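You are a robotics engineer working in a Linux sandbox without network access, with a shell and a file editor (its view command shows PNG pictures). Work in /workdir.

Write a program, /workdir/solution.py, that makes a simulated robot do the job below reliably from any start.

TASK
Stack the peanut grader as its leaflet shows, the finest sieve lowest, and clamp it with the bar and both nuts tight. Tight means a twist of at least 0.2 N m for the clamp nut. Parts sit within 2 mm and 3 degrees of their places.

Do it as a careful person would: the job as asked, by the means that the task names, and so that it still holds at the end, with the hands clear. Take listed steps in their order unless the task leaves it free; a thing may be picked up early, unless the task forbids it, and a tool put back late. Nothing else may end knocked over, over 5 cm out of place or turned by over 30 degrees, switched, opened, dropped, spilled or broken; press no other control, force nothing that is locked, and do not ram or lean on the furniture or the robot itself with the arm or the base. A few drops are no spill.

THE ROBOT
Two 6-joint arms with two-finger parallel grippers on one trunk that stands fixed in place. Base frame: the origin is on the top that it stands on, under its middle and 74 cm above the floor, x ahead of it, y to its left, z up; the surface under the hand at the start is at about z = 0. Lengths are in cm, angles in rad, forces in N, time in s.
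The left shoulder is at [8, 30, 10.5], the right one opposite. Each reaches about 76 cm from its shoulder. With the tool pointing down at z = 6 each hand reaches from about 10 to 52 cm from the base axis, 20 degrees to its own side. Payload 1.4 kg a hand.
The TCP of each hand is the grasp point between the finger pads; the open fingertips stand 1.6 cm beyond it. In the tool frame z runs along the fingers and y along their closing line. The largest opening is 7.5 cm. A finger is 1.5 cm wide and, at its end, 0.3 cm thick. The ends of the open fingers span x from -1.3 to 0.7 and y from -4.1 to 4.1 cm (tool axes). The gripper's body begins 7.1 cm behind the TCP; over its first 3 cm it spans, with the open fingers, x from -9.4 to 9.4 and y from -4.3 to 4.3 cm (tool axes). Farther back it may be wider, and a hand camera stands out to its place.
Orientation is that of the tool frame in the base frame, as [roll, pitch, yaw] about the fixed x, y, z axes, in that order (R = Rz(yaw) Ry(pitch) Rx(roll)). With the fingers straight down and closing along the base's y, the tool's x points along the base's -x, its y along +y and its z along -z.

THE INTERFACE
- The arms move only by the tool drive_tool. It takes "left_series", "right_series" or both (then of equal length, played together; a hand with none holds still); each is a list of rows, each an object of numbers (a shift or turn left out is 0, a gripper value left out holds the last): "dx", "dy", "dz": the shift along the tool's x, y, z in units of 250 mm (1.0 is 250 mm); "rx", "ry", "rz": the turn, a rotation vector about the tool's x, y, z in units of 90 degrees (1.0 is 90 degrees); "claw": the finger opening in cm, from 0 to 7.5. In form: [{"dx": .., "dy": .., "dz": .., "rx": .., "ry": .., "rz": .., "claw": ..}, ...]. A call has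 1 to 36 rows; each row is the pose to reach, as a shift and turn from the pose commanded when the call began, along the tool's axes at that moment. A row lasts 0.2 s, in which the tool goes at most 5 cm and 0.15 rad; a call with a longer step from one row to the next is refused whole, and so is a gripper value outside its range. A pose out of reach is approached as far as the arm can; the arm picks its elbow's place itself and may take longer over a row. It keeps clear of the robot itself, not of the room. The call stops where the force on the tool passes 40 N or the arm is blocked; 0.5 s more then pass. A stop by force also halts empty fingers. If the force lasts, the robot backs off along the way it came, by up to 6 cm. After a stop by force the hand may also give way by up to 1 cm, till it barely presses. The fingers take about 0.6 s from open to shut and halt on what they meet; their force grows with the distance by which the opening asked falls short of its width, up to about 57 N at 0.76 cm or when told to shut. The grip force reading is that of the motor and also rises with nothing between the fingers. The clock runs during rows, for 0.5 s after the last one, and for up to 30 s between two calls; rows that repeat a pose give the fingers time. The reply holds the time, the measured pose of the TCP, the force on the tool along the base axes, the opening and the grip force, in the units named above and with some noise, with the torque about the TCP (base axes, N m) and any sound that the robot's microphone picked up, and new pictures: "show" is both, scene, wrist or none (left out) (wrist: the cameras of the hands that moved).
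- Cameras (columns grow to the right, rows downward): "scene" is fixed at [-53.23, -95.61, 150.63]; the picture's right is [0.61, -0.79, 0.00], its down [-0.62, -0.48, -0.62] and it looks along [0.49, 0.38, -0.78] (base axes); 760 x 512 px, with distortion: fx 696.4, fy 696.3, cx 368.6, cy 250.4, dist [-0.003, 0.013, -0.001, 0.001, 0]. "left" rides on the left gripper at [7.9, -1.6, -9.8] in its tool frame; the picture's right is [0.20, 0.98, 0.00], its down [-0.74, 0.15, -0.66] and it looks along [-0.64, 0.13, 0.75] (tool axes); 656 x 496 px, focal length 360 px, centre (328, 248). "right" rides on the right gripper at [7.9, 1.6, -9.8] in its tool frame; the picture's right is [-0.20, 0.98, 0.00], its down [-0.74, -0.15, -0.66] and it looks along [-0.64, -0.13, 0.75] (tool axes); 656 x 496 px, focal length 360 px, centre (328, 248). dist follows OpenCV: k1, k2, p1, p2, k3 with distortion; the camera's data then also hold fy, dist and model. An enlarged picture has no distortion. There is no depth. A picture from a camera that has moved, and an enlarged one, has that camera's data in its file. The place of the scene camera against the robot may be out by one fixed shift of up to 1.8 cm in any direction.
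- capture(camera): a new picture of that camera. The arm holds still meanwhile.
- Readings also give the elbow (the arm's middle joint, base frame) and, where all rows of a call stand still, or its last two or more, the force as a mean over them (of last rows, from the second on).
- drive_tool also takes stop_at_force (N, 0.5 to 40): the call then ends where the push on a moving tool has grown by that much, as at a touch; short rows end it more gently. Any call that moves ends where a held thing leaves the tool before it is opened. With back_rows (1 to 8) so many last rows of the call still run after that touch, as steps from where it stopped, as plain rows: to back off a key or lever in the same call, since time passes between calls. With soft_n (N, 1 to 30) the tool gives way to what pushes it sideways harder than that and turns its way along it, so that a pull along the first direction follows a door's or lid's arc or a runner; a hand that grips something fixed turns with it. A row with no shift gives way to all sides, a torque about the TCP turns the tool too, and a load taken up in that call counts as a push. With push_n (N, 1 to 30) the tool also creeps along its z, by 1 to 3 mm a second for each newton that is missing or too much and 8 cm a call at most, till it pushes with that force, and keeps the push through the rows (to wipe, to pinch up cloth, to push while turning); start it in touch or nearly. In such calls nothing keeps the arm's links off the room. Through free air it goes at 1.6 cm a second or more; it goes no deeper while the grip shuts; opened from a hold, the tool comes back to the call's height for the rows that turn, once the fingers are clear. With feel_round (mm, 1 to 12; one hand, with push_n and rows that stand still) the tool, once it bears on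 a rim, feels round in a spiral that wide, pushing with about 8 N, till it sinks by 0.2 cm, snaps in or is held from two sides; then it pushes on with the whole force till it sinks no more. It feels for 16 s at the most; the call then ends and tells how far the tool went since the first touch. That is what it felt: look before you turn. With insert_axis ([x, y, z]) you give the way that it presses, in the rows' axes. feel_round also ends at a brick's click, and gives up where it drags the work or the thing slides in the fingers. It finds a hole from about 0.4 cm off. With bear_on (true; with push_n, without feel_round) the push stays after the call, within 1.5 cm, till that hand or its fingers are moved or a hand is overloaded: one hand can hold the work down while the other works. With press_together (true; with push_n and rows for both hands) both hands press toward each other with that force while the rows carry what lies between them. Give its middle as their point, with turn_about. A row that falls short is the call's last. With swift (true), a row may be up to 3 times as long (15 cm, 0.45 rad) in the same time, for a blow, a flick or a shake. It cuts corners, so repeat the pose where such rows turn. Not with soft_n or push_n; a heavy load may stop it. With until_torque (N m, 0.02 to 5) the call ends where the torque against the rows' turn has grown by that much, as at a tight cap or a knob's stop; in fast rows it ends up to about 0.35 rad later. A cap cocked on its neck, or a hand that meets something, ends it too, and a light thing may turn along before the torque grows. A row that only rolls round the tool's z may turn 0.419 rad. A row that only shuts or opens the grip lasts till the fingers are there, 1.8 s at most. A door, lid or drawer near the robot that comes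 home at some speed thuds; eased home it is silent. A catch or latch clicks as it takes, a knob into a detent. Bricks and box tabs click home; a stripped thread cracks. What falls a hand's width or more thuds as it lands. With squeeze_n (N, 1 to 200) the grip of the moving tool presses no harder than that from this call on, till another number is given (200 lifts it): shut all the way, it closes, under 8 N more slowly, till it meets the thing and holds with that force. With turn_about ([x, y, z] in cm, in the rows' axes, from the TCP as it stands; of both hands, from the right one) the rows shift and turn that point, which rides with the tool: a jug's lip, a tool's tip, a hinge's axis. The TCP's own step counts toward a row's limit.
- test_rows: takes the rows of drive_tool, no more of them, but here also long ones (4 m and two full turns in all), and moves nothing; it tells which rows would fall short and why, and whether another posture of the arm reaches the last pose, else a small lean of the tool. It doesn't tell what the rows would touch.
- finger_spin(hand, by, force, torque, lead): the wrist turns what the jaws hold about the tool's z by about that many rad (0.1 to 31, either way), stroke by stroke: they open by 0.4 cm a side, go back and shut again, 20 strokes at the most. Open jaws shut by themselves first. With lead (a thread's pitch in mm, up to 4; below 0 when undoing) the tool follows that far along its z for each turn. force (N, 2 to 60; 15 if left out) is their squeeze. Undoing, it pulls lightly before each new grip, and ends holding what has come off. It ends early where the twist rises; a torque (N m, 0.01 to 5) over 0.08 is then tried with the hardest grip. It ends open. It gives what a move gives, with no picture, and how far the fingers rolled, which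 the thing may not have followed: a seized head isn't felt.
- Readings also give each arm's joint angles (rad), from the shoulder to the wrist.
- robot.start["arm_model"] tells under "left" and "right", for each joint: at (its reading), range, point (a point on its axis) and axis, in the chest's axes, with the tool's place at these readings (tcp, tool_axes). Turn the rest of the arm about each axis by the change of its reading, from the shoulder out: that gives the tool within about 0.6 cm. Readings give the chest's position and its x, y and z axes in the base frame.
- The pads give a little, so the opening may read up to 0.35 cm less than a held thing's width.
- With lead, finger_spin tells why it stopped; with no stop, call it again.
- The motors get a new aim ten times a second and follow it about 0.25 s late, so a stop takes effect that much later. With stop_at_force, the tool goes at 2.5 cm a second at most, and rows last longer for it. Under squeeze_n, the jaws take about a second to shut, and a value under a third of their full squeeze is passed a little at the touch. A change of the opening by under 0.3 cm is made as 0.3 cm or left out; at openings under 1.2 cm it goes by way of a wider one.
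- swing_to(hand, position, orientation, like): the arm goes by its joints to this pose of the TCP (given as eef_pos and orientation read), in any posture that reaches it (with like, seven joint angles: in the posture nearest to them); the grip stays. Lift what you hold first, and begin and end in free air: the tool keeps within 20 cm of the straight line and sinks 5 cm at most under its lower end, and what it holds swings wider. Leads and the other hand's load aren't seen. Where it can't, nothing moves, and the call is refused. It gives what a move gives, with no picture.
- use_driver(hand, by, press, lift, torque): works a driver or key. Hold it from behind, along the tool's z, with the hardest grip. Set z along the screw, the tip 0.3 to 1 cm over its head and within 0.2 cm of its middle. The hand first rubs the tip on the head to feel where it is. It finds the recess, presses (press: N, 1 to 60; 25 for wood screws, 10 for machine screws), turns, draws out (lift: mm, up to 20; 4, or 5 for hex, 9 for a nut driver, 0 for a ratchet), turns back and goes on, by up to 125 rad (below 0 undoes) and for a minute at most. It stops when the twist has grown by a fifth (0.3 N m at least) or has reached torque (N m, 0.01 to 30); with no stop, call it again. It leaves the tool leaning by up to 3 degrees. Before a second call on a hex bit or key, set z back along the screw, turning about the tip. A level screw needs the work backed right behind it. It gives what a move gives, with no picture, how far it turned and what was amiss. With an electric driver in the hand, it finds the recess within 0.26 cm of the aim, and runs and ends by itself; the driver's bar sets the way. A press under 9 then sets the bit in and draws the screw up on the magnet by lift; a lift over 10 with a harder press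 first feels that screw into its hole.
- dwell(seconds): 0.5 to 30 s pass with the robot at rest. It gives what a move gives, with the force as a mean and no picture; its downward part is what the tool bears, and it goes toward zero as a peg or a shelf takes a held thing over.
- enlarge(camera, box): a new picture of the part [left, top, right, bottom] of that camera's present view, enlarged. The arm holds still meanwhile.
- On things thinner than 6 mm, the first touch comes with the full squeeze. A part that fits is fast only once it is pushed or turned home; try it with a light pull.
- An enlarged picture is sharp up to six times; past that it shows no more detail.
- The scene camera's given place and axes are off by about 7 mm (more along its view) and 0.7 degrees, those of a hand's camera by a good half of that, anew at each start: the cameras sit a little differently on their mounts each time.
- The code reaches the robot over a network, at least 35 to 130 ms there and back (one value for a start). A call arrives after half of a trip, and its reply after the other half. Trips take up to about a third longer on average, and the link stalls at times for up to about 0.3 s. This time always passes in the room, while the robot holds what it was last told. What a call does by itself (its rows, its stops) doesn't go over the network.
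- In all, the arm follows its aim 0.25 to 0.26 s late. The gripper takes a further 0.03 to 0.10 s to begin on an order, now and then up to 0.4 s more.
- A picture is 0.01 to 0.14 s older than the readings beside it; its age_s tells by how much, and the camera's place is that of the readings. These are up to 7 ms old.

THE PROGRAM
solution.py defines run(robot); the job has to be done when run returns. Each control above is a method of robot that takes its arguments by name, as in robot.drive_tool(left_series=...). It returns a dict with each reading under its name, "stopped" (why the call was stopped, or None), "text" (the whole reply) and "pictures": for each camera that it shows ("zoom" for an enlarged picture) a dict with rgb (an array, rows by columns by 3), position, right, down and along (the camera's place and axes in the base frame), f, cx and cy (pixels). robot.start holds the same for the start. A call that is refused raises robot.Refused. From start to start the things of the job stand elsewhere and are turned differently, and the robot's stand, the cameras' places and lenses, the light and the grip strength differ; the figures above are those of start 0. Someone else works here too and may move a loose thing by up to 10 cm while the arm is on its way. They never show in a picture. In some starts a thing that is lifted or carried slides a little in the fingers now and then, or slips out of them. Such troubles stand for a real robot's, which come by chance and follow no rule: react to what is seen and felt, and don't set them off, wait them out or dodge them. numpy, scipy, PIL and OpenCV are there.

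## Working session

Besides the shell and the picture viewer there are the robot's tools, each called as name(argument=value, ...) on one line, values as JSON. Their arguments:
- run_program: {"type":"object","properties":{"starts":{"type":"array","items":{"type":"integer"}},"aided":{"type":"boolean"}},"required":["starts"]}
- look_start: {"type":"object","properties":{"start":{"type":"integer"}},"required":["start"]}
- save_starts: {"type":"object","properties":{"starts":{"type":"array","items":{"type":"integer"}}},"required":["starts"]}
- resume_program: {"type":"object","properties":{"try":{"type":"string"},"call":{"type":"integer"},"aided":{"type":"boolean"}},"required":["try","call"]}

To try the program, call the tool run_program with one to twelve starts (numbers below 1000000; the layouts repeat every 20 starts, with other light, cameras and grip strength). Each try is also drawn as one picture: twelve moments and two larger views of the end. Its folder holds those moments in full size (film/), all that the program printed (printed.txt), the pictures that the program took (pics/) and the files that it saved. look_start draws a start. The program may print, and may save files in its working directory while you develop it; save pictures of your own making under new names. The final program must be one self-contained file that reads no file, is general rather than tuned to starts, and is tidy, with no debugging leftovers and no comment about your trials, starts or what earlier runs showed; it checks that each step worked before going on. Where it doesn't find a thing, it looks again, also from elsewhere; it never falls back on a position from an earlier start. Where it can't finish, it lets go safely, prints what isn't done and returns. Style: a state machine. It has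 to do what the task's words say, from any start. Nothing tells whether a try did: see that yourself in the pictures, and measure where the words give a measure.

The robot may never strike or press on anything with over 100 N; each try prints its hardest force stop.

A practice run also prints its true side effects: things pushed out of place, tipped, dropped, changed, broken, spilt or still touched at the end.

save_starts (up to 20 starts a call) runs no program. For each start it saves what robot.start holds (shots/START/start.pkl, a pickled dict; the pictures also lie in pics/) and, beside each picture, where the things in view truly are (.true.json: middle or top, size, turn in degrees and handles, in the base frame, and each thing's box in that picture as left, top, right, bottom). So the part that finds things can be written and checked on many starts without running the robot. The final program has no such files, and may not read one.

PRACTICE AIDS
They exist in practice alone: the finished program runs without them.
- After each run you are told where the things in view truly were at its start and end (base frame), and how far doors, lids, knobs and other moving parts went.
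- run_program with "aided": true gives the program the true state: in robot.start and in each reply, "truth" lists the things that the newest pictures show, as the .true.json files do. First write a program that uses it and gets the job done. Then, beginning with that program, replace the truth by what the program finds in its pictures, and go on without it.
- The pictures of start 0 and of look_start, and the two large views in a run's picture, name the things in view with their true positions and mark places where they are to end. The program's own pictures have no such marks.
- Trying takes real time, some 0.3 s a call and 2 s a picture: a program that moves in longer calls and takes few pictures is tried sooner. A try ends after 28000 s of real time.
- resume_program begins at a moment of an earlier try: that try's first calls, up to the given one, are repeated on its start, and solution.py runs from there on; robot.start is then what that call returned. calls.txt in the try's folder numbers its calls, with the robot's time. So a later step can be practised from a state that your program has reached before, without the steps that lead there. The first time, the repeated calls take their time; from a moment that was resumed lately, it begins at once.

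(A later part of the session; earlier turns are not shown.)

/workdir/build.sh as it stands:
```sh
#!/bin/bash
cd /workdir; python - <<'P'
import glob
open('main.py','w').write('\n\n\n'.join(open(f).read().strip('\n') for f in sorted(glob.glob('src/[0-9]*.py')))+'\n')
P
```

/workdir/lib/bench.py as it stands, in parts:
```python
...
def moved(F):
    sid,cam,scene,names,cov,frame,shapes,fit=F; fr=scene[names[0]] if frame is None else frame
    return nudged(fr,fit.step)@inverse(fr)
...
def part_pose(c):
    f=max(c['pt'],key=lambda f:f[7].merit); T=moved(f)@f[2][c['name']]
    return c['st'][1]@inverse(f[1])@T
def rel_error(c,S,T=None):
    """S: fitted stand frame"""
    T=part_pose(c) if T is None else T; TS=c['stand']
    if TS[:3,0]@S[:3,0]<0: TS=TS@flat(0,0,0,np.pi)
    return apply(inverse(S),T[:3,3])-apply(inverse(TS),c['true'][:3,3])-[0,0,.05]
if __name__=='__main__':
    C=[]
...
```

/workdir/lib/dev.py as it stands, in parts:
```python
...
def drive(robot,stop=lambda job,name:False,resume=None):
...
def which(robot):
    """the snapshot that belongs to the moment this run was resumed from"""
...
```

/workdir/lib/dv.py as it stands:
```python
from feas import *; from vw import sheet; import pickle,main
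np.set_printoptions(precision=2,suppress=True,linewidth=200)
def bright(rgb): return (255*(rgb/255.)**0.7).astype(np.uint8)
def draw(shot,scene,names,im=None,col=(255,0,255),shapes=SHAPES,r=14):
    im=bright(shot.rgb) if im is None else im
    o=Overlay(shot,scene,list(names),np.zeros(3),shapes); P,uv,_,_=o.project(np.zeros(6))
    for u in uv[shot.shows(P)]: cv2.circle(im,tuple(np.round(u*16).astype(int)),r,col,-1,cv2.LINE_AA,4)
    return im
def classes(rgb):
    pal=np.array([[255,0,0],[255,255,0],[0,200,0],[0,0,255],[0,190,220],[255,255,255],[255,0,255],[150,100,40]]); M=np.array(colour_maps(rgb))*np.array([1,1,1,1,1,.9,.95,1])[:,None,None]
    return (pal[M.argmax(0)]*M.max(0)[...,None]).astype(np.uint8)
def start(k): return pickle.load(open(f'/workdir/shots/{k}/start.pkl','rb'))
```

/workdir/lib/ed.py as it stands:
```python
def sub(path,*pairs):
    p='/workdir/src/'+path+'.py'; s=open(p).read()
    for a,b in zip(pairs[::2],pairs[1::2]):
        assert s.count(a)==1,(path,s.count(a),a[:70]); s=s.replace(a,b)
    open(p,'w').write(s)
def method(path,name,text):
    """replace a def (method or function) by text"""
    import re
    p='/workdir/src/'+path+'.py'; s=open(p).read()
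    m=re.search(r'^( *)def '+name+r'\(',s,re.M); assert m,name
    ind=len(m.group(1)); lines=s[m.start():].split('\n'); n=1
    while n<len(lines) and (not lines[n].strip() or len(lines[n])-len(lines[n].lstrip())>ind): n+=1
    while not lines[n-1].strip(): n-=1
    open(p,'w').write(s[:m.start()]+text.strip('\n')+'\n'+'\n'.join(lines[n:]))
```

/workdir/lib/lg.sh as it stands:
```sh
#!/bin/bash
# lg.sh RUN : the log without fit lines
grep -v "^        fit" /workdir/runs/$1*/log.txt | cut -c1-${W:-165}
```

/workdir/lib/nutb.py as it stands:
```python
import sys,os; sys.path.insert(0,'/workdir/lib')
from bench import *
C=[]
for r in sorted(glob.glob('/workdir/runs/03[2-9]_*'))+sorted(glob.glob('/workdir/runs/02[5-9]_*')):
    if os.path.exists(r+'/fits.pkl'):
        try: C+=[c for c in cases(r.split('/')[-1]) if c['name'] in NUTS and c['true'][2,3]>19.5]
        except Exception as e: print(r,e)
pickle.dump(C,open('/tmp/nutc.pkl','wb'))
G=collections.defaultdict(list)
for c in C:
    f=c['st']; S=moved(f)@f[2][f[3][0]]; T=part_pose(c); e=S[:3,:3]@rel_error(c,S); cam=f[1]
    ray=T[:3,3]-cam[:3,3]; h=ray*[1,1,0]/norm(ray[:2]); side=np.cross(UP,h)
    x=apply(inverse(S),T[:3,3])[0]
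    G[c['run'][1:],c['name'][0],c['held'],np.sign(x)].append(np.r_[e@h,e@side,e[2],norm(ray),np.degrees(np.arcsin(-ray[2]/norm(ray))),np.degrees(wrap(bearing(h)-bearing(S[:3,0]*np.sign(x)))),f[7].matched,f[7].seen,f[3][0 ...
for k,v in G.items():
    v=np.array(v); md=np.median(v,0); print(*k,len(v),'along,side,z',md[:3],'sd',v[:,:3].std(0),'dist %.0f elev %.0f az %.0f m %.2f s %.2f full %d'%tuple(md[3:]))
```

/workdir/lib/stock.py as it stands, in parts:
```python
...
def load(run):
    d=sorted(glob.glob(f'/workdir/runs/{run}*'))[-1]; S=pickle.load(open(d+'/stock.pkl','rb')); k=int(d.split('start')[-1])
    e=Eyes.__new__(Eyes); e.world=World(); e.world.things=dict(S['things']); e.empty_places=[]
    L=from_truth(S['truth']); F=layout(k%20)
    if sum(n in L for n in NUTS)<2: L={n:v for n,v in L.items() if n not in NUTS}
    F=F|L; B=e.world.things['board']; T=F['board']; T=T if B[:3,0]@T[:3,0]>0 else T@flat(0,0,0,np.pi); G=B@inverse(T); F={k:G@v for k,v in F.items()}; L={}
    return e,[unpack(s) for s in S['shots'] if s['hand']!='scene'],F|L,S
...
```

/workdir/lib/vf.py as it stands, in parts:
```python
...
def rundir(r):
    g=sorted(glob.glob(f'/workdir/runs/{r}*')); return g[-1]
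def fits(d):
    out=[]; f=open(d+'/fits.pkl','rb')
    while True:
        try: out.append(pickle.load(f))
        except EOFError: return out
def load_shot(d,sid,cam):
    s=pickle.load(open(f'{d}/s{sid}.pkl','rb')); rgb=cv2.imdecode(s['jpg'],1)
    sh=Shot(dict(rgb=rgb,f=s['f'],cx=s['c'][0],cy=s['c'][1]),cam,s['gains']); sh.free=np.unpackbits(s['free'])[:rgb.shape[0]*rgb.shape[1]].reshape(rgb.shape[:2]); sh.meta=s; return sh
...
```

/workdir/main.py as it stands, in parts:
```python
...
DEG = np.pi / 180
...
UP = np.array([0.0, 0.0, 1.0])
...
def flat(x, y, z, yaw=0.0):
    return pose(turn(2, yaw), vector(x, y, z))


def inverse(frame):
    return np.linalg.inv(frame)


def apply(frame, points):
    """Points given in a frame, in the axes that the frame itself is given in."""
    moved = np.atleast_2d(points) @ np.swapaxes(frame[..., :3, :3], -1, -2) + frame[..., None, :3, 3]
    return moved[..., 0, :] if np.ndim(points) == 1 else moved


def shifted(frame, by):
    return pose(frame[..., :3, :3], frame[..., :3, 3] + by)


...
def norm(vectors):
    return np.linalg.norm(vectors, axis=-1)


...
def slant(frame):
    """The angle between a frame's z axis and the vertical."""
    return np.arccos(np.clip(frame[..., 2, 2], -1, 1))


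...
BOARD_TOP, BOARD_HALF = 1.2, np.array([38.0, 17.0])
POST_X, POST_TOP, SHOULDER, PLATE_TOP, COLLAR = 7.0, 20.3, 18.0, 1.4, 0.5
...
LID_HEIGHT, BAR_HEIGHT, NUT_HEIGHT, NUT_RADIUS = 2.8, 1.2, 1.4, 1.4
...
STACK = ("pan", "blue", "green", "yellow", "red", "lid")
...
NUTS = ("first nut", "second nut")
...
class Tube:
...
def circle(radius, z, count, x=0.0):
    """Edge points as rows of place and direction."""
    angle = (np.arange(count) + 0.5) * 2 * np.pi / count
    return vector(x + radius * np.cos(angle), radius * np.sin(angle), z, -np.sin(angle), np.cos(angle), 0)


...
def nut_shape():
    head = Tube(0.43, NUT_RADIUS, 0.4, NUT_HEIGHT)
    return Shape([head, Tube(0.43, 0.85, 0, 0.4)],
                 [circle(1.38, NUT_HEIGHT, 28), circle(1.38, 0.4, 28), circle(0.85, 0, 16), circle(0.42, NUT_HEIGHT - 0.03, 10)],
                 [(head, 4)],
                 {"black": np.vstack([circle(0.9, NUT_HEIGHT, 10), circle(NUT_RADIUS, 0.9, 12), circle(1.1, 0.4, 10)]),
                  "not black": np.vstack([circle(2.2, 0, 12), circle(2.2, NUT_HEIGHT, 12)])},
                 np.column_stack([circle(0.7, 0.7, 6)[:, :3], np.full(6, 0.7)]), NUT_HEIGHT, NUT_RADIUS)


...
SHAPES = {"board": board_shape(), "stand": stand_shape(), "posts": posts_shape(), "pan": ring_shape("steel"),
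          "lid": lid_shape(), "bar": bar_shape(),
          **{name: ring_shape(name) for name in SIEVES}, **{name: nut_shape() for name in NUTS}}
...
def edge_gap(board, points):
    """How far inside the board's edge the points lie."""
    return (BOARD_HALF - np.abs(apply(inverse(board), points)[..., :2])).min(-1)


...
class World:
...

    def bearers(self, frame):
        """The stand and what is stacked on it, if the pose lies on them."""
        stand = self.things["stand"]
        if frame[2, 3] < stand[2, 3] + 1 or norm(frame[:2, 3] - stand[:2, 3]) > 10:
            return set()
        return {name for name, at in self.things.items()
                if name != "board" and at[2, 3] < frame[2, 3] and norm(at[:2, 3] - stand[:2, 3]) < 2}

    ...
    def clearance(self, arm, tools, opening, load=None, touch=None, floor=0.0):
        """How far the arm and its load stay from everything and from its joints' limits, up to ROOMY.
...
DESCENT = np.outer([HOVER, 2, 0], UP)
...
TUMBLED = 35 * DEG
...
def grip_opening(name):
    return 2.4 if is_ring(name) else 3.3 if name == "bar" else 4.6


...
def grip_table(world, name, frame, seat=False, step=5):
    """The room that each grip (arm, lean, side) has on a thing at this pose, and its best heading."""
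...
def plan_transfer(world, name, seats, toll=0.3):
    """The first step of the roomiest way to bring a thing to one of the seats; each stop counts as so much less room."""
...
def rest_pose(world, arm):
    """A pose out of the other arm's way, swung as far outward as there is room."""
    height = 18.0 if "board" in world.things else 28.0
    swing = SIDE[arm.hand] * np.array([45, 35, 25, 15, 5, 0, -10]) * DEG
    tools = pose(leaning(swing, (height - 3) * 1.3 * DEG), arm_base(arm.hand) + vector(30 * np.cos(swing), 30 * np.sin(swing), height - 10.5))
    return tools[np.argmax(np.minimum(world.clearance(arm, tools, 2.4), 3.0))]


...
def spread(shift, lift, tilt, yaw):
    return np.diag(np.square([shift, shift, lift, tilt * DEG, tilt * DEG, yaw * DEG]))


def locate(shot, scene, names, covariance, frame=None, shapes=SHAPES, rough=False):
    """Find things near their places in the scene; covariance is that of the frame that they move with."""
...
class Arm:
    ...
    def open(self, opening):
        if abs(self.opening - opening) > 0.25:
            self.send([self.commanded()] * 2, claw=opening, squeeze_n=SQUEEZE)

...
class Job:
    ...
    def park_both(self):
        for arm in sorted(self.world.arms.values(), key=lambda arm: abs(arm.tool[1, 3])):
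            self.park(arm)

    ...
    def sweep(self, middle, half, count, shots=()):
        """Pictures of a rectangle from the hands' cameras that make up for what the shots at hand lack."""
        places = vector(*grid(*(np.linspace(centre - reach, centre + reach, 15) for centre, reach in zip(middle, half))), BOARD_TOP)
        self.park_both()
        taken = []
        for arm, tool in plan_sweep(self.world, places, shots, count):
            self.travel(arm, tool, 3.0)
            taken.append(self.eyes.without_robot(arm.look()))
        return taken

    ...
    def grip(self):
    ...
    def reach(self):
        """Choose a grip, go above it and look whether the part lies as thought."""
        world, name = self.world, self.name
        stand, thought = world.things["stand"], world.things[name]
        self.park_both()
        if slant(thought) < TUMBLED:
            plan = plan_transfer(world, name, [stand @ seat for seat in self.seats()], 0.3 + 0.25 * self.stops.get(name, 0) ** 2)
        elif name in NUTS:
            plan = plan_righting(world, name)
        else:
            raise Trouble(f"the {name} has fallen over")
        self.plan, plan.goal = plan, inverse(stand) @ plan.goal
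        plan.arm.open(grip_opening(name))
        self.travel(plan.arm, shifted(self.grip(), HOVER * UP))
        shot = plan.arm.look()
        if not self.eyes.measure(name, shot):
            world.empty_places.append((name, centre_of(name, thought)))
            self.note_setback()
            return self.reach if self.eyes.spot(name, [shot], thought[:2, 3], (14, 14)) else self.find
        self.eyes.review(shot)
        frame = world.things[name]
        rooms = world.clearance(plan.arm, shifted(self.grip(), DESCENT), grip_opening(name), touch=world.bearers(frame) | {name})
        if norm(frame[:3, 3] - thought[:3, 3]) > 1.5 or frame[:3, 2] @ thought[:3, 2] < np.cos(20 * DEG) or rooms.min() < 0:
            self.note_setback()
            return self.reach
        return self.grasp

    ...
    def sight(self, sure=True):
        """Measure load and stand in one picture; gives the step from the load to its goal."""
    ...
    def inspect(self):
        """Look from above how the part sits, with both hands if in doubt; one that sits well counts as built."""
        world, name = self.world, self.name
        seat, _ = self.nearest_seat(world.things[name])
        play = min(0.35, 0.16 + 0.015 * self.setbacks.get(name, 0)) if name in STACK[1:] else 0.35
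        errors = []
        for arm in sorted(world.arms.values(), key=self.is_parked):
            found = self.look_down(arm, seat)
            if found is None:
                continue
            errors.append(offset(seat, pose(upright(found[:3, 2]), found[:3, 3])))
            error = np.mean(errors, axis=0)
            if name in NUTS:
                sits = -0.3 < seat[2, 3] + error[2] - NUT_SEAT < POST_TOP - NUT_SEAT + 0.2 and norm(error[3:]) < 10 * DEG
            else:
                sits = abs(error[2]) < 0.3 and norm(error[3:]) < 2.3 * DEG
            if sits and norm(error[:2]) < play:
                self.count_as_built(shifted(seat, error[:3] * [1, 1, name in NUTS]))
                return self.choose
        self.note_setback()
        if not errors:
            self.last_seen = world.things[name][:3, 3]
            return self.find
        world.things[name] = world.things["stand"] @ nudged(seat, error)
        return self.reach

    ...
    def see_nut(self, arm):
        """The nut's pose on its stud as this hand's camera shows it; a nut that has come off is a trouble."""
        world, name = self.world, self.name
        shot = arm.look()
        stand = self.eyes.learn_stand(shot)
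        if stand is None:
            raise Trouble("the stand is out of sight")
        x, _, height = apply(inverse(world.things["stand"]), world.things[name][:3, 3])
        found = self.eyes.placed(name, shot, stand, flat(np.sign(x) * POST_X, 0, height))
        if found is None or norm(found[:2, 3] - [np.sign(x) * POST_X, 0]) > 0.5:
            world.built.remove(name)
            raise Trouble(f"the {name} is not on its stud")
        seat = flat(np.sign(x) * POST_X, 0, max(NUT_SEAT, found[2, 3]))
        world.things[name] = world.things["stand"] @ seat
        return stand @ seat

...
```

resume_program(try="runs/033_start5", call=268, aided=true)

```text
start 5: the program ran to its end; ended at 999 s after 239 calls; force stops 0; side effects: none; picture: runs/036_start5/film.png
truly, at the start (base frame, cm): grader stand middle [42.2, 2.8, 11.4], turned -81.0 degrees; catch pan middle [22.9, -20.3, 2.9], turned 19.0 degrees; blue sieve middle [40.7, 30.0, 2.9], turned 161.0 degrees; green sieve middle [46.6, -31.8, 2.9], turned 175.0 degrees; yellow sieve middle [21.3, 18.4, 2.9], turned 89.0 degrees; red sieve middle [24.9, 31.9, 2.9], turned -100.0 degrees; grader lid middle [30.5, -38.0, 2.6], turned 29.0 degrees; clamp bar middle [21.7, -5.9, 1.8], turned -137.0 degrees; clamp nut middle [46.3, 15.9, 1.9], turned -179.0 degrees; clamp nut middle [37.9, -21.9, 1.9], turned 152.0 degrees; peanut grader board middle [33.4, -1.7, 0.6], turned -86.0 degrees; peanut grader leaflet middle [64.2, 0.0, 13.3], turned -90.0 degrees
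truly, at the end (base frame, cm): grader stand middle [42.2, 2.8, 11.4], turned -81.0 degrees; catch pan middle [42.2, 2.8, 4.3], turned 61.0 degrees; blue sieve middle [42.1, 2.8, 7.1], turned 79.0 degrees; green sieve middle [42.1, 2.7, 9.8], turned -107.0 degrees; yellow sieve middle [42.0, 2.7, 12.6], turned 5.0 degrees; red sieve middle [42.0, 2.6, 15.3], turned 168.0 degrees; grader lid middle [42.1, 2.6, 17.8], turned 95.0 degrees; clamp bar middle [42.1, 2.8, 19.8], turned -81.0 degrees; clamp nut middle [41.1, 9.7, 21.8], turned -7.0 degrees; clamp nut middle [43.3, -4.1, 21.8], turned -84.0 degrees; peanut grader leaflet middle [64.2, 0.0, 13.3], turned -90.0 degrees; peanut grader board middle [33.4, -1.7, 0.6], turned -86.0 degrees; new year tray board middle [56.0, -15.3, 62.6], turned -90.0 degrees
resume (np.float64(2.3210507474390973), '/workdir/runs/033_start5/snap268.pkl')
[132] reach: no grip reaches the second nut
[139] reach: no grip reaches the second nut
[215] take_nut: the second nut is not on its stud
[237] turn_nut: the second nut is not on its stud
END pan [-0.   0.   1.4] blu [-0.02 -0.1   4.2 ] gre [ 0.08 -0.11  6.9 ] yel [ 0.07 -0.21  9.7 ] red [ 0.17 -0.23 12.4 ] lid [ 0.18 -0.13 15.2 ] bar [-0.02 -0.1  18.  ] fir [-6.99 -0.01 19.9 ] sec [ 6.99  0.01 19.9 ]
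built 8 tight 1 setbacks {} calls 239 t 998.6 cpu 27
```

```bash
cd /workdir; W=160 lib/lg.sh 036_start5 | grep -v settle | head -120
```

```text
choose None [0] t=0 cpu=1 real=441
reach bar [2] t=520 cpu=1 real=445
    plan bar right lean 40 side -1.0 pick 43 place [122.68  40.  ] final False goal [20.55 -2.18  1.2 ] slant 0
grasp bar [5] t=531 cpu=2 real=452
    shut [9] 2.31
carry bar [11] t=539 cpu=3 real=462
set_down bar [12] t=546 cpu=3 real=469
    relax [13] twist -0.01 F [-0.9, -1.1, 3.0] grip 50.4
release bar [14] t=548 cpu=3 real=474
reach bar [17] t=552 cpu=3 real=478
    plan bar left lean 45 side -1.0 pick -57 place [-81.28  45.  ] final True goal [41.32  2.55 19.2 ] slant 0
grasp bar [21] t=569 cpu=4 real=490
    shut [25] 2.31
carry bar [27] t=578 cpu=5 real=501
    sight [29] [-2.42 -0.67 -4.15] [-0.57  0.18 -0.38] load [-1.37 -0.03  3.85] F [-8.4, 1.1, -7.9] TRUE [-0.41  2.5  21.95] tilt 0
align bar [29] t=583 cpu=6 real=507
    sight [30] [-2.43 -0.68 -4.15] [-0.64  0.2  -0.49] load [-1.36 -0.02  3.85] F [-9.1, 1.6, -9.0] TRUE [-0.41  2.5  21.95] tilt 0
    sight [37] [-2.51 -0.53 -3.36] [-0.27 -0.05 -0.26] load [-1.34 -0.01  3.85] F [-4.2, 0.9, -3.2] TRUE [-0.2   2.56 21.25] tilt 0
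thread bar [37] t=592 cpu=6 real=518
    sight [45] [-0.01 -0.03 -3.15] [-0.06 -0.82 -1.03] load [-1.33 -0.01  3.84] F [1.6, 0.3, 2.1] TRUE [-0.11 -0.08 21.05] tilt 0
    sight [52] [ 0.22 -0.05 -2.69] [-0.07 -0.53 -0.06] load [-1.33 -0.02  3.82] F [-4.8, 1.9, -5.7] TRUE [-0.15 -0.28 20.55] tilt 0
    sight [59] [ 0.08 -0.06 -2.79] [-0.23 -0.17 -0.11] load [-1.33 -0.02  3.82] F [-1.8, 0.4, -0.4] TRUE [-0.23 -0.17 20.65] tilt 0
    sight [61] [-0.01 -0.03 -1.26] [-0.33 -0.87 -0.25] load [-1.31  0.01  3.82] F [8.7, -3.6, 4.0] TRUE [-0.02 -0.1  19.15] tilt 0
    sight [63] [ 0.   -0.05 -0.69] [-0.14 -0.14 -0.01] load [-1.3   0.    3.81] F [8.5, -2.6, 4.2] TRUE [-0.11 -0.08 18.55] tilt 0
    sight [65] [-0.01 -0.05 -0.24] [-0.17 -0.45 -0.08] load [-1.3  0.   3.8] F [8.4, -2.3, 3.2] TRUE [-0.11 -0.08 18.15] tilt 0
    sight [67] [-0.01 -0.06 -0.16] [ 0.09 -0.05 -0.11] load [-1.3  -0.    3.79] F [8.1, -1.7, 4.5] TRUE [-0.11 -0.08 18.05] tilt 0
    relax [67] twist 0.06 F [8.1, -1.7, 4.5] grip 50.3
release bar [68] t=630 cpu=8 real=592
inspect bar [70] t=633 cpu=8 real=594
    placed [72] bar [ 0.06  0.04 18.  ] tilt 0.3 TRUE [-0.11 -0.08 17.95] tilt 0
choose bar [72] t=637 cpu=8 real=597
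reach first nut [74] t=642 cpu=9 real=601
    plan first nut left lean 35 side 0.0 pick -100 place [-0. 35.] final True goal [40.4   9.43 20.4 ] slant 0
grasp first nut [77] t=651 cpu=9 real=607
    shut [83] 2.62
carry first nut [85] t=662 cpu=10 real=619
    stroke left lean 35 15..-75 merit 7.5
    sight [87] [ 0.18  0.24 -2.77] [ 0.13 -0.01  0.07] load [ 0.55 -0.01  1.95] F [-5.9, 6.5, -8.1] TRUE [-6.81 -0.14 21.85] tilt 0
align first nut [87] t=668 cpu=10 real=627
    sight [88] [ 0.18  0.25 -2.78] [0.32 0.22 0.01] load [ 0.55 -0.01  1.95] F [-5.2, 6.2, -8.1] TRUE [-6.81 -0.14 21.85] tilt 0
    sight [95] [ 0.05  0.03 -1.2 ] [-0.55 -0.55  0.08] load [ 0.56 -0.01  1.94] F [-0.8, 0.8, 1.0] TRUE [-6.9  -0.12 20.45] tilt 0
    sight [101] [ 0.   -0.02 -1.56] [-0.04  0.2   0.27] load [ 0.55 -0.02  1.95] F [-4.8, 2.8, -4.6] TRUE [-7.   -0.11 20.75] tilt 0
start_nut first nut [101] t=685 cpu=11 real=647
    sight [104] [ 0.11  0.01 -0.79] [-0.13 -0.34 11.43] load [0.55 0.   1.93] F [3.9, -4.1, 5.4] TRUE [-6.99 -0.01 19.95] tilt 0
    relax [105] twist 0.11 F [-8.1, 1.9, -4.7] grip 28.7
release first nut [106] t=696 cpu=11 real=680
inspect first nut [108] t=699 cpu=11 real=682
    placed [110] first nut [ 6.99  0.02 19.89] tilt 0.5 TRUE [-6.99 -0.01 19.85] tilt 0
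choose first nut [110] t=702 cpu=12 real=685
take_nut first nut [110] t=702 cpu=12 real=685
    stroke left lean 45 25..-85 merit 7.7
    placed [113] first nut [ 6.98  0.05 19.93] tilt 0.7 TRUE [-6.99 -0.01 19.85] tilt 0
    placed [115] first nut [ 7.    0.05 19.93] tilt 0.3 TRUE [-6.99 -0.01 19.85] tilt 0
    placed [117] first nut [ 7.04  0.02 19.96] tilt 0.1 TRUE [-6.99 -0.01 19.85] tilt 0
    idle [0.11] drift [ 0.01 -0.1  -0.21]
turn_nut first nut [118] t=728 cpu=13 real=700
    shut [119] 2.64
    relax [120] twist 0.12 F [-6.8, -1.1, -1.1] grip 27.2
turn_nut first nut [123] t=742 cpu=13 real=724
    shut [124] 2.6
    relax [125] twist 0.12 F [-6.8, -0.2, -0.5] grip 27.6
turn_nut first nut [128] t=755 cpu=13 real=750
    placed [129] first nut [ 6.97  0.09 19.86] tilt 0.3 TRUE [-6.99 -0.01 19.85] tilt 0
choose first nut [130] t=758 cpu=13 real=752
reach second nut [132] t=763 cpu=13 real=755
  TROUBLE no grip reaches the second nut
recover second nut [132] t=763 cpu=14 real=755
find second nut [132] t=763 cpu=14 real=755
reach second nut [138] t=781 cpu=15 real=766
  TROUBLE no grip reaches the second nut
recover second nut [139] t=788 cpu=15 real=769
find second nut [139] t=788 cpu=15 real=769
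reach second nut [145] t=806 cpu=16 real=780
    plan second nut right lean 40 side 0.0 pick 20 place [65. 40.] final True goal [42.37 -4.39 20.4 ] slant 0
grasp second nut [149] t=818 cpu=16 real=787
    shut [153] 2.62
carry second nut [155] t=826 cpu=17 real=797
    stroke right lean 40 75..-5 merit 6.9
    sight [157] [ 0.21  0.09 -2.99] [0.27 0.17 0.74] load [ 0.53 -0.02  1.85] F [-9.2, -3.1, -8.5] TRUE [ 7.34 -0.35 22.25] tilt 0
align second nut [157] t=832 cpu=17 real=805
    sight [158] [ 0.22  0.08 -3.  ] [0.34 0.1  0.79] load [ 0.53 -0.01  1.85] F [-8.0, -4.4, -8.9] TRUE [ 7.34 -0.35 22.25] tilt 0
    sight [165] [ 0.34 -0.05 -1.39] [ 0.35 -0.73 -0.17] load [ 0.52 -0.02  1.84] F [-8.1, -4.0, -8.3] TRUE [ 7.12 -0.42 20.65] tilt 0
    sight [171] [ 0.12 -0.09 -1.4 ] [-0.21  0.19 -0.26] load [ 0.51 -0.03  1.84] F [-3.2, -1.5, -5.4] TRUE [ 7.15 -0.22 20.65] tilt 0
    sight [177] [ 0.14 -0.01 -1.35] [ 0.33 -0.41 -0.13] load [ 0.51 -0.02  1.83] F [-2.3, -0.6, -1.3] TRUE [ 7.25 -0.24 20.55] tilt 0
    sight [183] [ 0.1   0.02 -1.08] [ 0.51 -0.55  0.01] load [ 0.51 -0.02  1.83] F [7.3, 4.4, 3.3] TRUE [ 7.25 -0.24 20.25] tilt 0
    sight [190] [ 0.18  0.06 -1.17] [ 0.23 -0.68 -0.05] load [ 0.51 -0.02  1.83] F [-3.5, -1.7, -2.8] TRUE [ 7.24 -0.34 20.35] tilt 0
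    sight [197] [-0.04 -0.   -1.55] [-0.04  0.14  0.02] load [ 0.51 -0.02  1.83] F [-4.8, -2.1, -4.8] TRUE [ 7.28 -0.04 20.75] tilt 0
start_nut second nut [197] t=880 cpu=21 real=871
    sight [200] [-0.   -0.05 -1.01] [-1.25 -0.33 11.86] load [ 0.49 -0.02  1.82] F [6.5, 1.6, 8.9] TRUE [ 7.25 -0.24 20.25] tilt 0
    relax [200] twist 0.09 F [6.5, 1.6, 8.9] grip 29.1
      [202 drive_tool] None the right tool went since the first touch: [0.17, 0.29, -0.46]
    felt [202] t=904
    sight [204] [-0.23 -0.35 -0.71] [-0.49  0.92 12.73] load [ 0.53 -0.03  1.71] F [0.3, -0.1, 1.7] TRUE [ 6.99  0.01 19.95] tilt 0
    relax [205] twist 0.15 F [-2.9, -7.6, -5.9] grip 29.2
release second nut [206] t=911 cpu=22 real=968
inspect second nut [208] t=914 cpu=22 real=970
    placed [210] second nut [-6.79 -0.17 19.83] tilt 2.1 TRUE [-6.99 -0.01 19.85] tilt 0
choose second nut [210] t=917 cpu=22 real=973
take_nut second nut [210] t=917 cpu=22 real=973
    stroke right lean 50 90..-20 merit 7.2
    placed [213] second nut [-6.81 -0.   19.92] tilt 0.6 TRUE [-6.99 -0.01 19.85] tilt 0
    placed [215] second nut [-6.3  -0.15 19.87] tilt 3.3 TRUE [-6.99 -0.01 19.85] tilt 0
  TROUBLE the second nut is not on its stud
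recover second nut [215] t=934 cpu=24 real=983
inspect second nut [216] t=936 cpu=24 real=984
    placed [218] second nut [-6.79 -0.09 19.84] tilt 1.6 TRUE [-6.99 -0.01 19.85] tilt 0
choose second nut [218] t=939 cpu=24 real=987
take_nut second nut [218] t=939 cpu=24 real=987
    stroke right lean 50 90..-20 merit 7.1
    placed [221] second nut [-6.84  0.01 19.93] tilt 0.6 TRUE [-6.99 -0.01 19.85] tilt 0
    placed [223] second nut [-6.6  -0.03 19.92] tilt 1.2 TRUE [-6.99 -0.01 19.85] tilt 0
    placed [225] second nut [-7.04 -0.08 19.92] tilt 1.5 TRUE [-6.99 -0.01 19.85] tilt 0
    idle [0.1] drift [ 0.06 -0.1  -0.05]
turn_nut second nut [226] t=968 cpu=26 real=1006
    shut [227] 2.58
    relax [228] twist 0.12 F [-2.6, -8.2, -0.3] grip 28.4
turn_nut second nut [231] t=982 cpu=26 real=1033
    shut [232] 2.65
    relax [233] twist 0.13 F [-2.9, -8.5, 0.2] grip 28.3
turn_nut second nut [236] t=995 cpu=26 real=1063
```

```bash
cd /workdir; awk '/^take_nut second nut \[210/{f=1} /^recover second nut \[215/{f=0} f' runs/036_start5/log.txt | cut -c1-150;  awk '/^choose first nut \[130/{f=1} /^grasp second/{f=0} f' runs/036_start5/log.txt | grep -v "m 0\.[0-5]" | cut -c1-150 | head -40
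```

```text
take_nut second nut [210] t=917 cpu=22 real=973
    stroke right lean 50 90..-20 merit 7.2
        fit 129 s64 posts+ ev 1.32 cl 1.33 m 0.68 seen 0.54 step [-0.25  0.25 -0.25] [-0.22  0.58  0.73]
        fit 130 s64 posts+ ev 1.31 cl 1.29 m 0.64 seen 0.54 step [-0.27  0.3  -0.27] [-0.23  0.67  0.77]
        fit 131 s64 second nut ev 0.95 cl 2.17 m 0.79 seen 1.00 step [-0.02  0.19  0.1 ] [-0.56 -0.28 -0.  ]
    placed [213] second nut [-6.81 -0.   19.92] tilt 0.6 TRUE [-6.99 -0.01 19.85] tilt 0
        fit 132 s65 posts+ ev 1.43 cl 1.40 m 0.69 seen 0.57 step [-0.1   0.09 -0.05] [ 0.03 -0.08  0.52]
        fit 133 s65 posts+ ev 1.45 cl 1.44 m 0.72 seen 0.56 step [-0.08  0.12 -0.05] [ 0.09 -0.18  0.69]
        fit 134 s65 second nut ev 1.05 cl 1.84 m 0.59 seen 1.00 step [-0.01  0.1   0.05] [0.71 0.7  0.  ]
        fit 135 s65 second nut ev 1.11 cl 2.05 m 0.75 seen 0.96 step [ 0.04  0.71 -0.05] [-0.08 -3.26 -0.  ]
    placed [215] second nut [-6.3  -0.15 19.87] tilt 3.3 TRUE [-6.99 -0.01 19.85] tilt 0
  TROUBLE the second nut is not on its stud
choose first nut [130] t=758 cpu=13 real=752
        fit 79 s38 second nut ev 0.87 cl 1.35 m 0.97 seen 0.48 step [0.   0.34 0.06] [-0.07  0.01  0.  ]
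reach second nut [132] t=763 cpu=13 real=755
  TROUBLE no grip reaches the second nut
recover second nut [132] t=763 cpu=14 real=755
find second nut [132] t=763 cpu=14 real=755
        fit 80 s42 second nut ev 1.78 cl 2.83 m 0.93 seen 1.00 step [ 0.02  0.27 -0.21] [ 0.16  0.18 -0.  ]
        fit 81 s42 second nut ev 1.78 cl 2.81 m 0.92 seen 1.00 step [ 0.03 -0.05 -0.13] [0.22 0.2  0.  ]
        fit 82 s41 second nut ev 1.17 cl 2.44 m 0.82 seen 1.00 step [-0.08  0.16  0.1 ] [-0.23 -0.08  0.  ]
        fit 83 s43 second nut ev 1.72 cl 2.78 m 0.93 seen 1.00 step [ 0.2  -0.26 -0.34] [-0.45 -0.13 -0.  ]
reach second nut [138] t=781 cpu=15 real=766
  TROUBLE no grip reaches the second nut
recover second nut [139] t=788 cpu=15 real=769
find second nut [139] t=788 cpu=15 real=769
        fit 84 s46 second nut ev 1.68 cl 2.76 m 0.92 seen 1.00 step [-0.29 -0.04 -0.13] [ 0.06 -0.19  0.  ]
        fit 85 s46 second nut ev 1.68 cl 2.79 m 0.93 seen 1.00 step [-0.03 -0.03 -0.12] [ 0.07 -0.15 -0.  ]
        fit 86 s47 second nut ev 1.70 cl 2.54 m 0.77 seen 1.00 step [ 0.22 -0.13 -0.02] [-0.24 -0.09 -0.  ]
reach second nut [145] t=806 cpu=16 real=780
    plan second nut right lean 40 side 0.0 pick 20 place [65. 40.] final True goal [42.37 -4.39 20.4 ] slant 0
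        fit 87 s49 second nut ev 1.76 cl 2.76 m 0.95 seen 1.00 step [0.12 0.14 0.01] [-0.62  1.46  0.  ]
        fit 88 s49 second nut ev 1.76 cl 2.75 m 0.94 seen 1.00 step [-0.06 -0.02  0.03] [-0.24  0.56 -0.  ]
```

```bash
cd /workdir; python lib/vf.py 036_start5 133 135 130 131; cat > /tmp/pl.py <<'E'
import sys; sys.path.insert(0,'/workdir/lib')
from vf import *
d=rundir('036_start5'); F=fits(d); S=pickle.load(open(d+'/snap130.pkl','rb'))
for i in (79,81,85):
    w=World({h:A(h) for h in SIDE},dict(S['things']),S['built'])
    for h,o in w.arms.items(): o.offsets=S['state'][:6] if h=='left' else S['state'][12:18]; o.tool=rest_pose(w,o)
    if i>79: w.things['second nut']=F[i][7].frame
    print(i,w.things['second nut'][:3,3],slant(w.things['second nut'])/DEG)
    seat=w.things['stand']@flat(-7 if apply(inverse(w.things['stand']),w.things['first nut'][:3,3])[0]>0 else 7,0,19.2)
    print(' pick',grip_table(w,'second nut',w.things['second nut'])[0][...,0].round(1)); print(' seat',grip_table(w,'second nut',seat,True)[0][...,0].round(1))
    try: p=plan_transfer(w,'second nut',[seat]); print(p.arm.hand,p.lean/DEG,p.final)
    except Trouble as e: print(e)
E
python /tmp/pl.py
```

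```text
79 [ 36.59 -22.28   0.91] 2.513426357714471
 pick [[-62.3 -52.9 -43.7 -34.6 -25.7 -17.1  -0.    0.1   0.   -1.6  -2.8  -3.3  -4.8  -6.4]
 [ -0.2  -0.1  -0.    0.    0.    0.1   0.1   0.   -0.1  -1.6  -2.5  -3.4  -4.9  -6.4]]
 seat [[-62.  -52.9 -44.1 -37.3 -30.4 -23.5 -16.5  -0.1   1.5   2.4   2.5   2.5   2.4   2. ]
 [-45.2 -36.9 -28.4 -20.9 -14.7   0.2   2.3   2.6   2.6   2.6   2.6   2.6   2.6   2.6]]
no grip reaches the second nut
81 [ 36.85 -22.4    1.55] 0.5381802741895367
 pick [[-60.7 -51.3 -42.1 -33.  -24.2 -15.6   0.6   1.7   0.2  -1.4  -3.   -3.1  -4.7  -6.2]
 [  2.6   2.6   2.6   2.6   2.6   2.6   2.5   1.7   0.1  -1.5  -3.   -3.2  -4.7  -6.2]]
 seat [[-62.  -52.9 -44.1 -37.3 -30.4 -23.5 -16.5  -0.1   1.5   2.4   2.5   2.5   2.4   2. ]
 [-45.2 -36.9 -28.4 -20.9 -14.7   0.2   2.3   2.6   2.6   2.6   2.6   2.6   2.6   2.6]]
right 40.0 True
85 [ 36.74 -22.26   1.65] 0.359036420748148
 pick [[-59.  -49.7 -40.5 -31.4 -22.6 -14.2   1.    1.7   0.1  -1.5  -3.1  -3.2  -4.7  -6.2]
 [  2.6   2.6   2.6   2.6   2.6   2.6   2.5   1.6   0.   -1.6  -3.1  -3.3  -4.8  -6.3]]
 seat [[-62.  -52.9 -44.1 -37.3 -30.4 -23.5 -16.5  -0.1   1.5   2.4   2.5   2.5   2.4   2. ]
 [-45.2 -36.9 -28.4 -20.9 -14.7   0.2   2.3   2.6   2.6   2.6   2.6   2.6   2.6   2.6]]
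right 40.0 True
```

View /workdir/view/a.png

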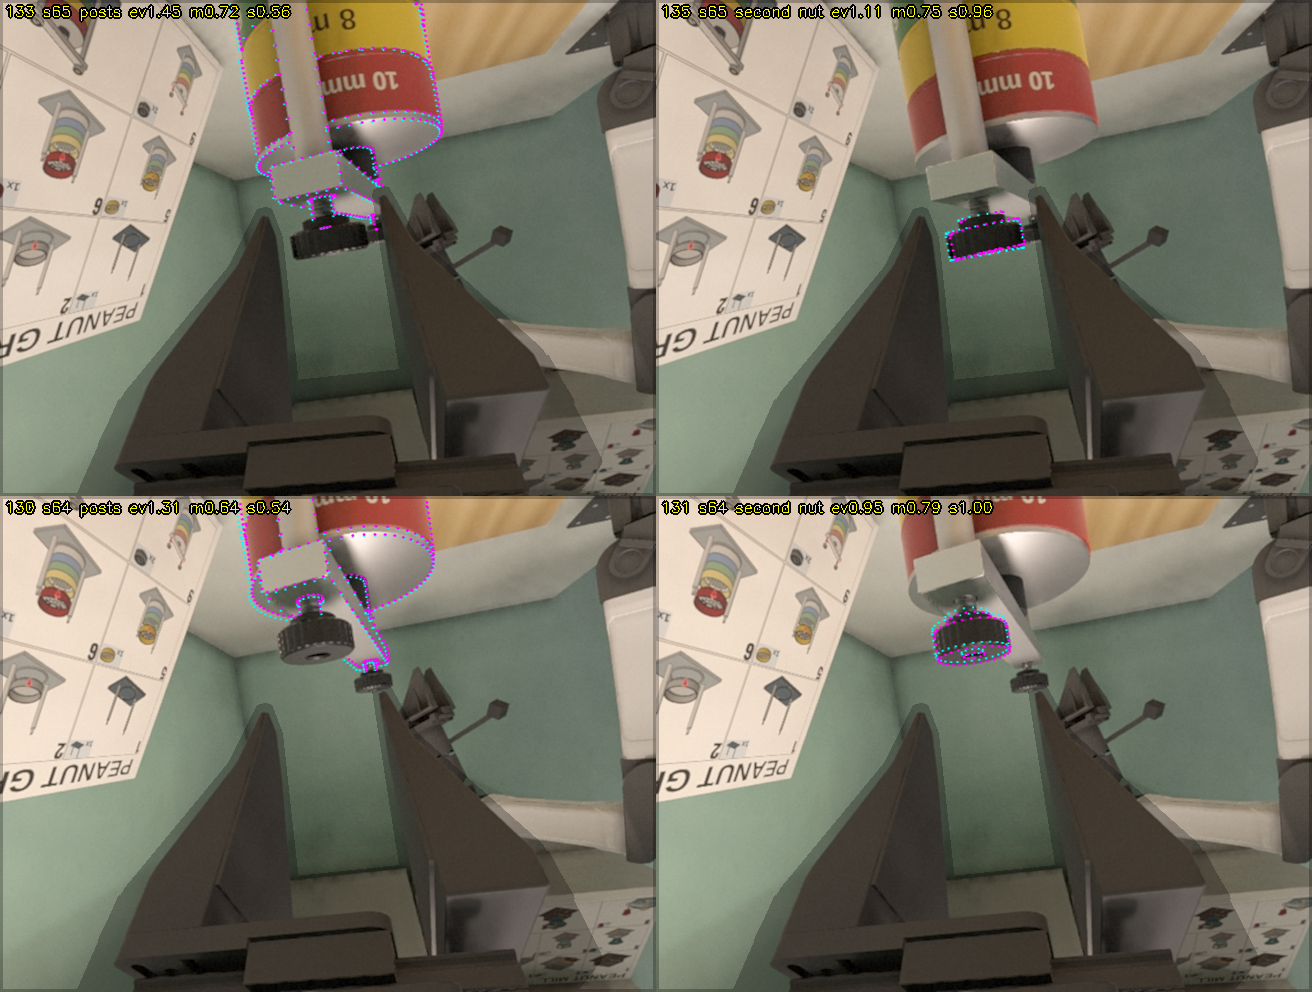

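```bash
cd /workdir; python lib/nutb.py | tail -5; cat > lib/nutr.py <<'E'
import sys; sys.path.insert(0,'/workdir/lib')
from bench import *
def shape(rt,rb,rf,h,rc,zb):
    head=Tube(0.43,rf,zb,h); s=SHAPES[NUTS[0]]
    return replace(s,solids=[head,Tube(0.43,rc,0,zb)],edges=[circle(rt,h,28),circle(rb,zb,28),circle(rc,0,16),circle(0.42,h-.03,10)],outlines=[(head,4)])
V=eval(sys.argv[1])
def one(c):
    f=c['st']; S=moved(f)@f[2][f[3][0]]; sh=load_shot(c['d'],c['sid'],f[1]); TS=c['stand']
    if TS[:3,0]@S[:3,0]<0: TS=TS@flat(0,0,0,np.pi)
    T=S@shifted(inverse(TS)@flat(*c['true'][:3,3]),.05*UP); ray=T[:3,3]-f[1][:3,3]; h=ray*[1,1,0]/norm(ray[:2]); out=[]
    if not c['held']:
        x=apply(inverse(S),T[:3,3]); T=S@flat(np.sign(x[0])*7,0,x[2])
    else: T[:3,:3]=part_pose(c)[:3,:3]
    sc={n:moved(f)@v for n,v in f[2].items()}|{c['name']:T}
    for v in V:
        shp=SHAPES|{c['name']:shape(*v)}; g=m.locate(sh,sc,[c['name']],spread(.3,.2,1.5,.01),shapes=shp); e=g.frame[:3,3]-T[:3,3]
        out.append([e@h,e[2],g.matched,c['held']])
    return out
if __name__=='__main__':
    import multiprocessing as mp
    C=[c for c in pickle.load(open('/tmp/nutc.pkl','rb')) if slant(c['true'])<5*DEG and norm(rel_error(c,moved(c['st'])@c['st'][2][c['st'][3][0]]))<1]
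    with mp.Pool(2) as p: R=np.array(p.map(one,C,4))
    for i,v in enumerate(V):
        for held in (0,1):
            r=R[R[:,i,3]==held,i]; print(v,'held' if held else 'stud',len(r),'along %.2f sd %.2f z %.2f m %.2f'%(np.median(r[:,0]),r[:,0].std(),np.median(r[:,1]),r[:,2].mean()))
E
export OMP_NUM_THREADS=1 OPENBLAS_NUM_THREADS=1; python lib/nutr.py "[(1.38,1.38,1.4,1.4,.85,.4),(1.36,1.36,1.38,1.4,.85,.4),(1.34,1.34,1.37,1.4,.85,.4),(1.36,1.36,1.38,1.38,.85,.4),(1.36,1.36,1.38,1.4,.82,.42),(1.36,1.36,1.38,1.4,.88,.4),(1.36,1.36,1.38,1.4,.85,.44)]"
```

```text
33_start1 s False 1.0 2 along,side,z [10.72  2.86  0.5 ] sd [1.37 9.34 0.46] dist 18 elev 25 az -12 m 0.77 s 0.20 full 0
36_start5 f True 1.0 5 along,side,z [-0.09  0.02 -0.01] sd [0.09 0.02 0.07] dist 14 elev 24 az -74 m 0.76 s 0.32 full 0
36_start5 f False 1.0 5 along,side,z [-0.04  0.01  0.03] sd [0.03 0.02 0.03] dist 14 elev 15 az -65 m 0.73 s 0.27 full 0
36_start5 s True -1.0 10 along,side,z [ 0.28  0.03 -0.07] sd [0.22 0.03 0.05] dist 14 elev 18 az 149 m 0.69 s 0.52 full 1
36_start5 s False -1.0 8 along,side,z [-12.58  -3.97  -0.  ] sd [6.89 2.81 0.1 ] dist 15 elev 13 az 163 m 0.69 s 0.54 full 0
(1.38, 1.38, 1.4, 1.4, 0.85, 0.4) stud 20 along 0.06 sd 0.08 z 0.01 m 0.86
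(1.38, 1.38, 1.4, 1.4, 0.85, 0.4) held 63 along 0.12 sd 0.14 z -0.02 m 0.86
(1.36, 1.36, 1.38, 1.4, 0.85, 0.4) stud 20 along 0.04 sd 0.08 z 0.03 m 0.83
(1.36, 1.36, 1.38, 1.4, 0.85, 0.4) held 63 along 0.13 sd 0.13 z -0.02 m 0.86
(1.34, 1.34, 1.37, 1.4, 0.85, 0.4) stud 20 along -0.04 sd 0.08 z 0.06 m 0.81
(1.34, 1.34, 1.37, 1.4, 0.85, 0.4) held 63 along 0.11 sd 0.14 z -0.02 m 0.87
(1.36, 1.36, 1.38, 1.38, 0.85, 0.4) stud 20 along -0.04 sd 0.08 z 0.08 m 0.85
(1.36, 1.36, 1.38, 1.38, 0.85, 0.4) held 63 along 0.04 sd 0.11 z 0.02 m 0.86
(1.36, 1.36, 1.38, 1.4, 0.82, 0.42) stud 20 along -0.06 sd 0.08 z 0.07 m 0.86
(1.36, 1.36, 1.38, 1.4, 0.82, 0.42) held 63 along 0.03 sd 0.12 z 0.01 m 0.86
(1.36, 1.36, 1.38, 1.4, 0.88, 0.4) stud 20 along 0.06 sd 0.08 z 0.03 m 0.81
(1.36, 1.36, 1.38, 1.4, 0.88, 0.4) held 63 along 0.22 sd 0.14 z -0.04 m 0.86
(1.36, 1.36, 1.38, 1.4, 0.85, 0.44) stud 20 along -0.06 sd 0.08 z 0.07 m 0.85
(1.36, 1.36, 1.38, 1.4, 0.85, 0.44) held 63 along 0.10 sd 0.11 z -0.01 m 0.86
```

```bash
cd /workdir; cat > /tmp/e4.py <<'E'
from ed import *
sub('20_shapes','''[circle(1.38, NUT_HEIGHT, 28), circle(1.38, 0.4, 28), circle(0.85, 0, 16), circle(0.42, NUT_HEIGHT - 0.03, 10)]''',
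'''[circle(1.37, NUT_HEIGHT - 0.01, 28), circle(1.37, 0.41, 28), circle(0.83, 0, 16), circle(0.42, NUT_HEIGHT - 0.03, 10)]''')
sub('30_world','''    def bearers(self, frame):''','''    def sinking(self, name):
        """How far a thing seems to be sunk into the board or the table, which is an error of sight."""
        balls = SHAPES[name].balls
        points = apply(self.things[name], balls[:, :3])
        ground = BOARD_TOP * (edge_gap(self.things["board"], points) > 0.5)
        return max(0.0, (ground + balls[:, 3] - points[:, 2]).max())

    def bearers(self, frame):''')
sub('80_job','''        self.park_both()
        if slant(thought) < TUMBLED:
''','''        self.park_both()
        world.things[name] = shifted(thought, world.sinking(name) * UP)
        if slant(thought) < TUMBLED:
''','''        rooms = world.clearance(plan.arm, shifted(self.grip(), DESCENT), grip_opening(name), touch=world.bearers(frame) | {name})
''','''        way_in = shifted(self.grip(), DESCENT + world.sinking(name) * UP)
        rooms = world.clearance(plan.arm, way_in, grip_opening(name), touch=world.bearers(frame) | {name})
''','''[np.sign(x) * POST_X, 0]) > 0.5:''','''[np.sign(x) * POST_X, 0]) > 1.2:''',
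'''        play = min(0.35, 0.16 + 0.015 * self.setbacks.get(name, 0)) if name in STACK[1:] else 0.35
''','''        play = min(0.35, 0.16 + 0.015 * self.setbacks.get(name, 0)) if name in STACK[1:] else 0.7 if name in NUTS else 0.35
''')
E
PYTHONPATH=lib python /tmp/e4.py; ./build.sh; cat > solution.py <<'E'
import sys; sys.path.insert(0,'/workdir/lib')
from dev import *
def run(robot):
    drive(robot,lambda job,name: job.troubles>5 or time.time()-T0>4200 or sum(job.setbacks.values())>14,which(robot))
E
cat > /tmp/mem.sh <<'E'
#!/bin/bash
for i in $(seq 1 400); do echo $(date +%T) $(free -m | awk '/Mem/{print $3,$7}') $(uptime | sed 's/.*average//'); sleep 15; done > /tmp/mem.log
E
chmod +x /tmp/mem.sh; nohup /tmp/mem.sh >/dev/null 2>&1 &
```

```text
(no output)
```

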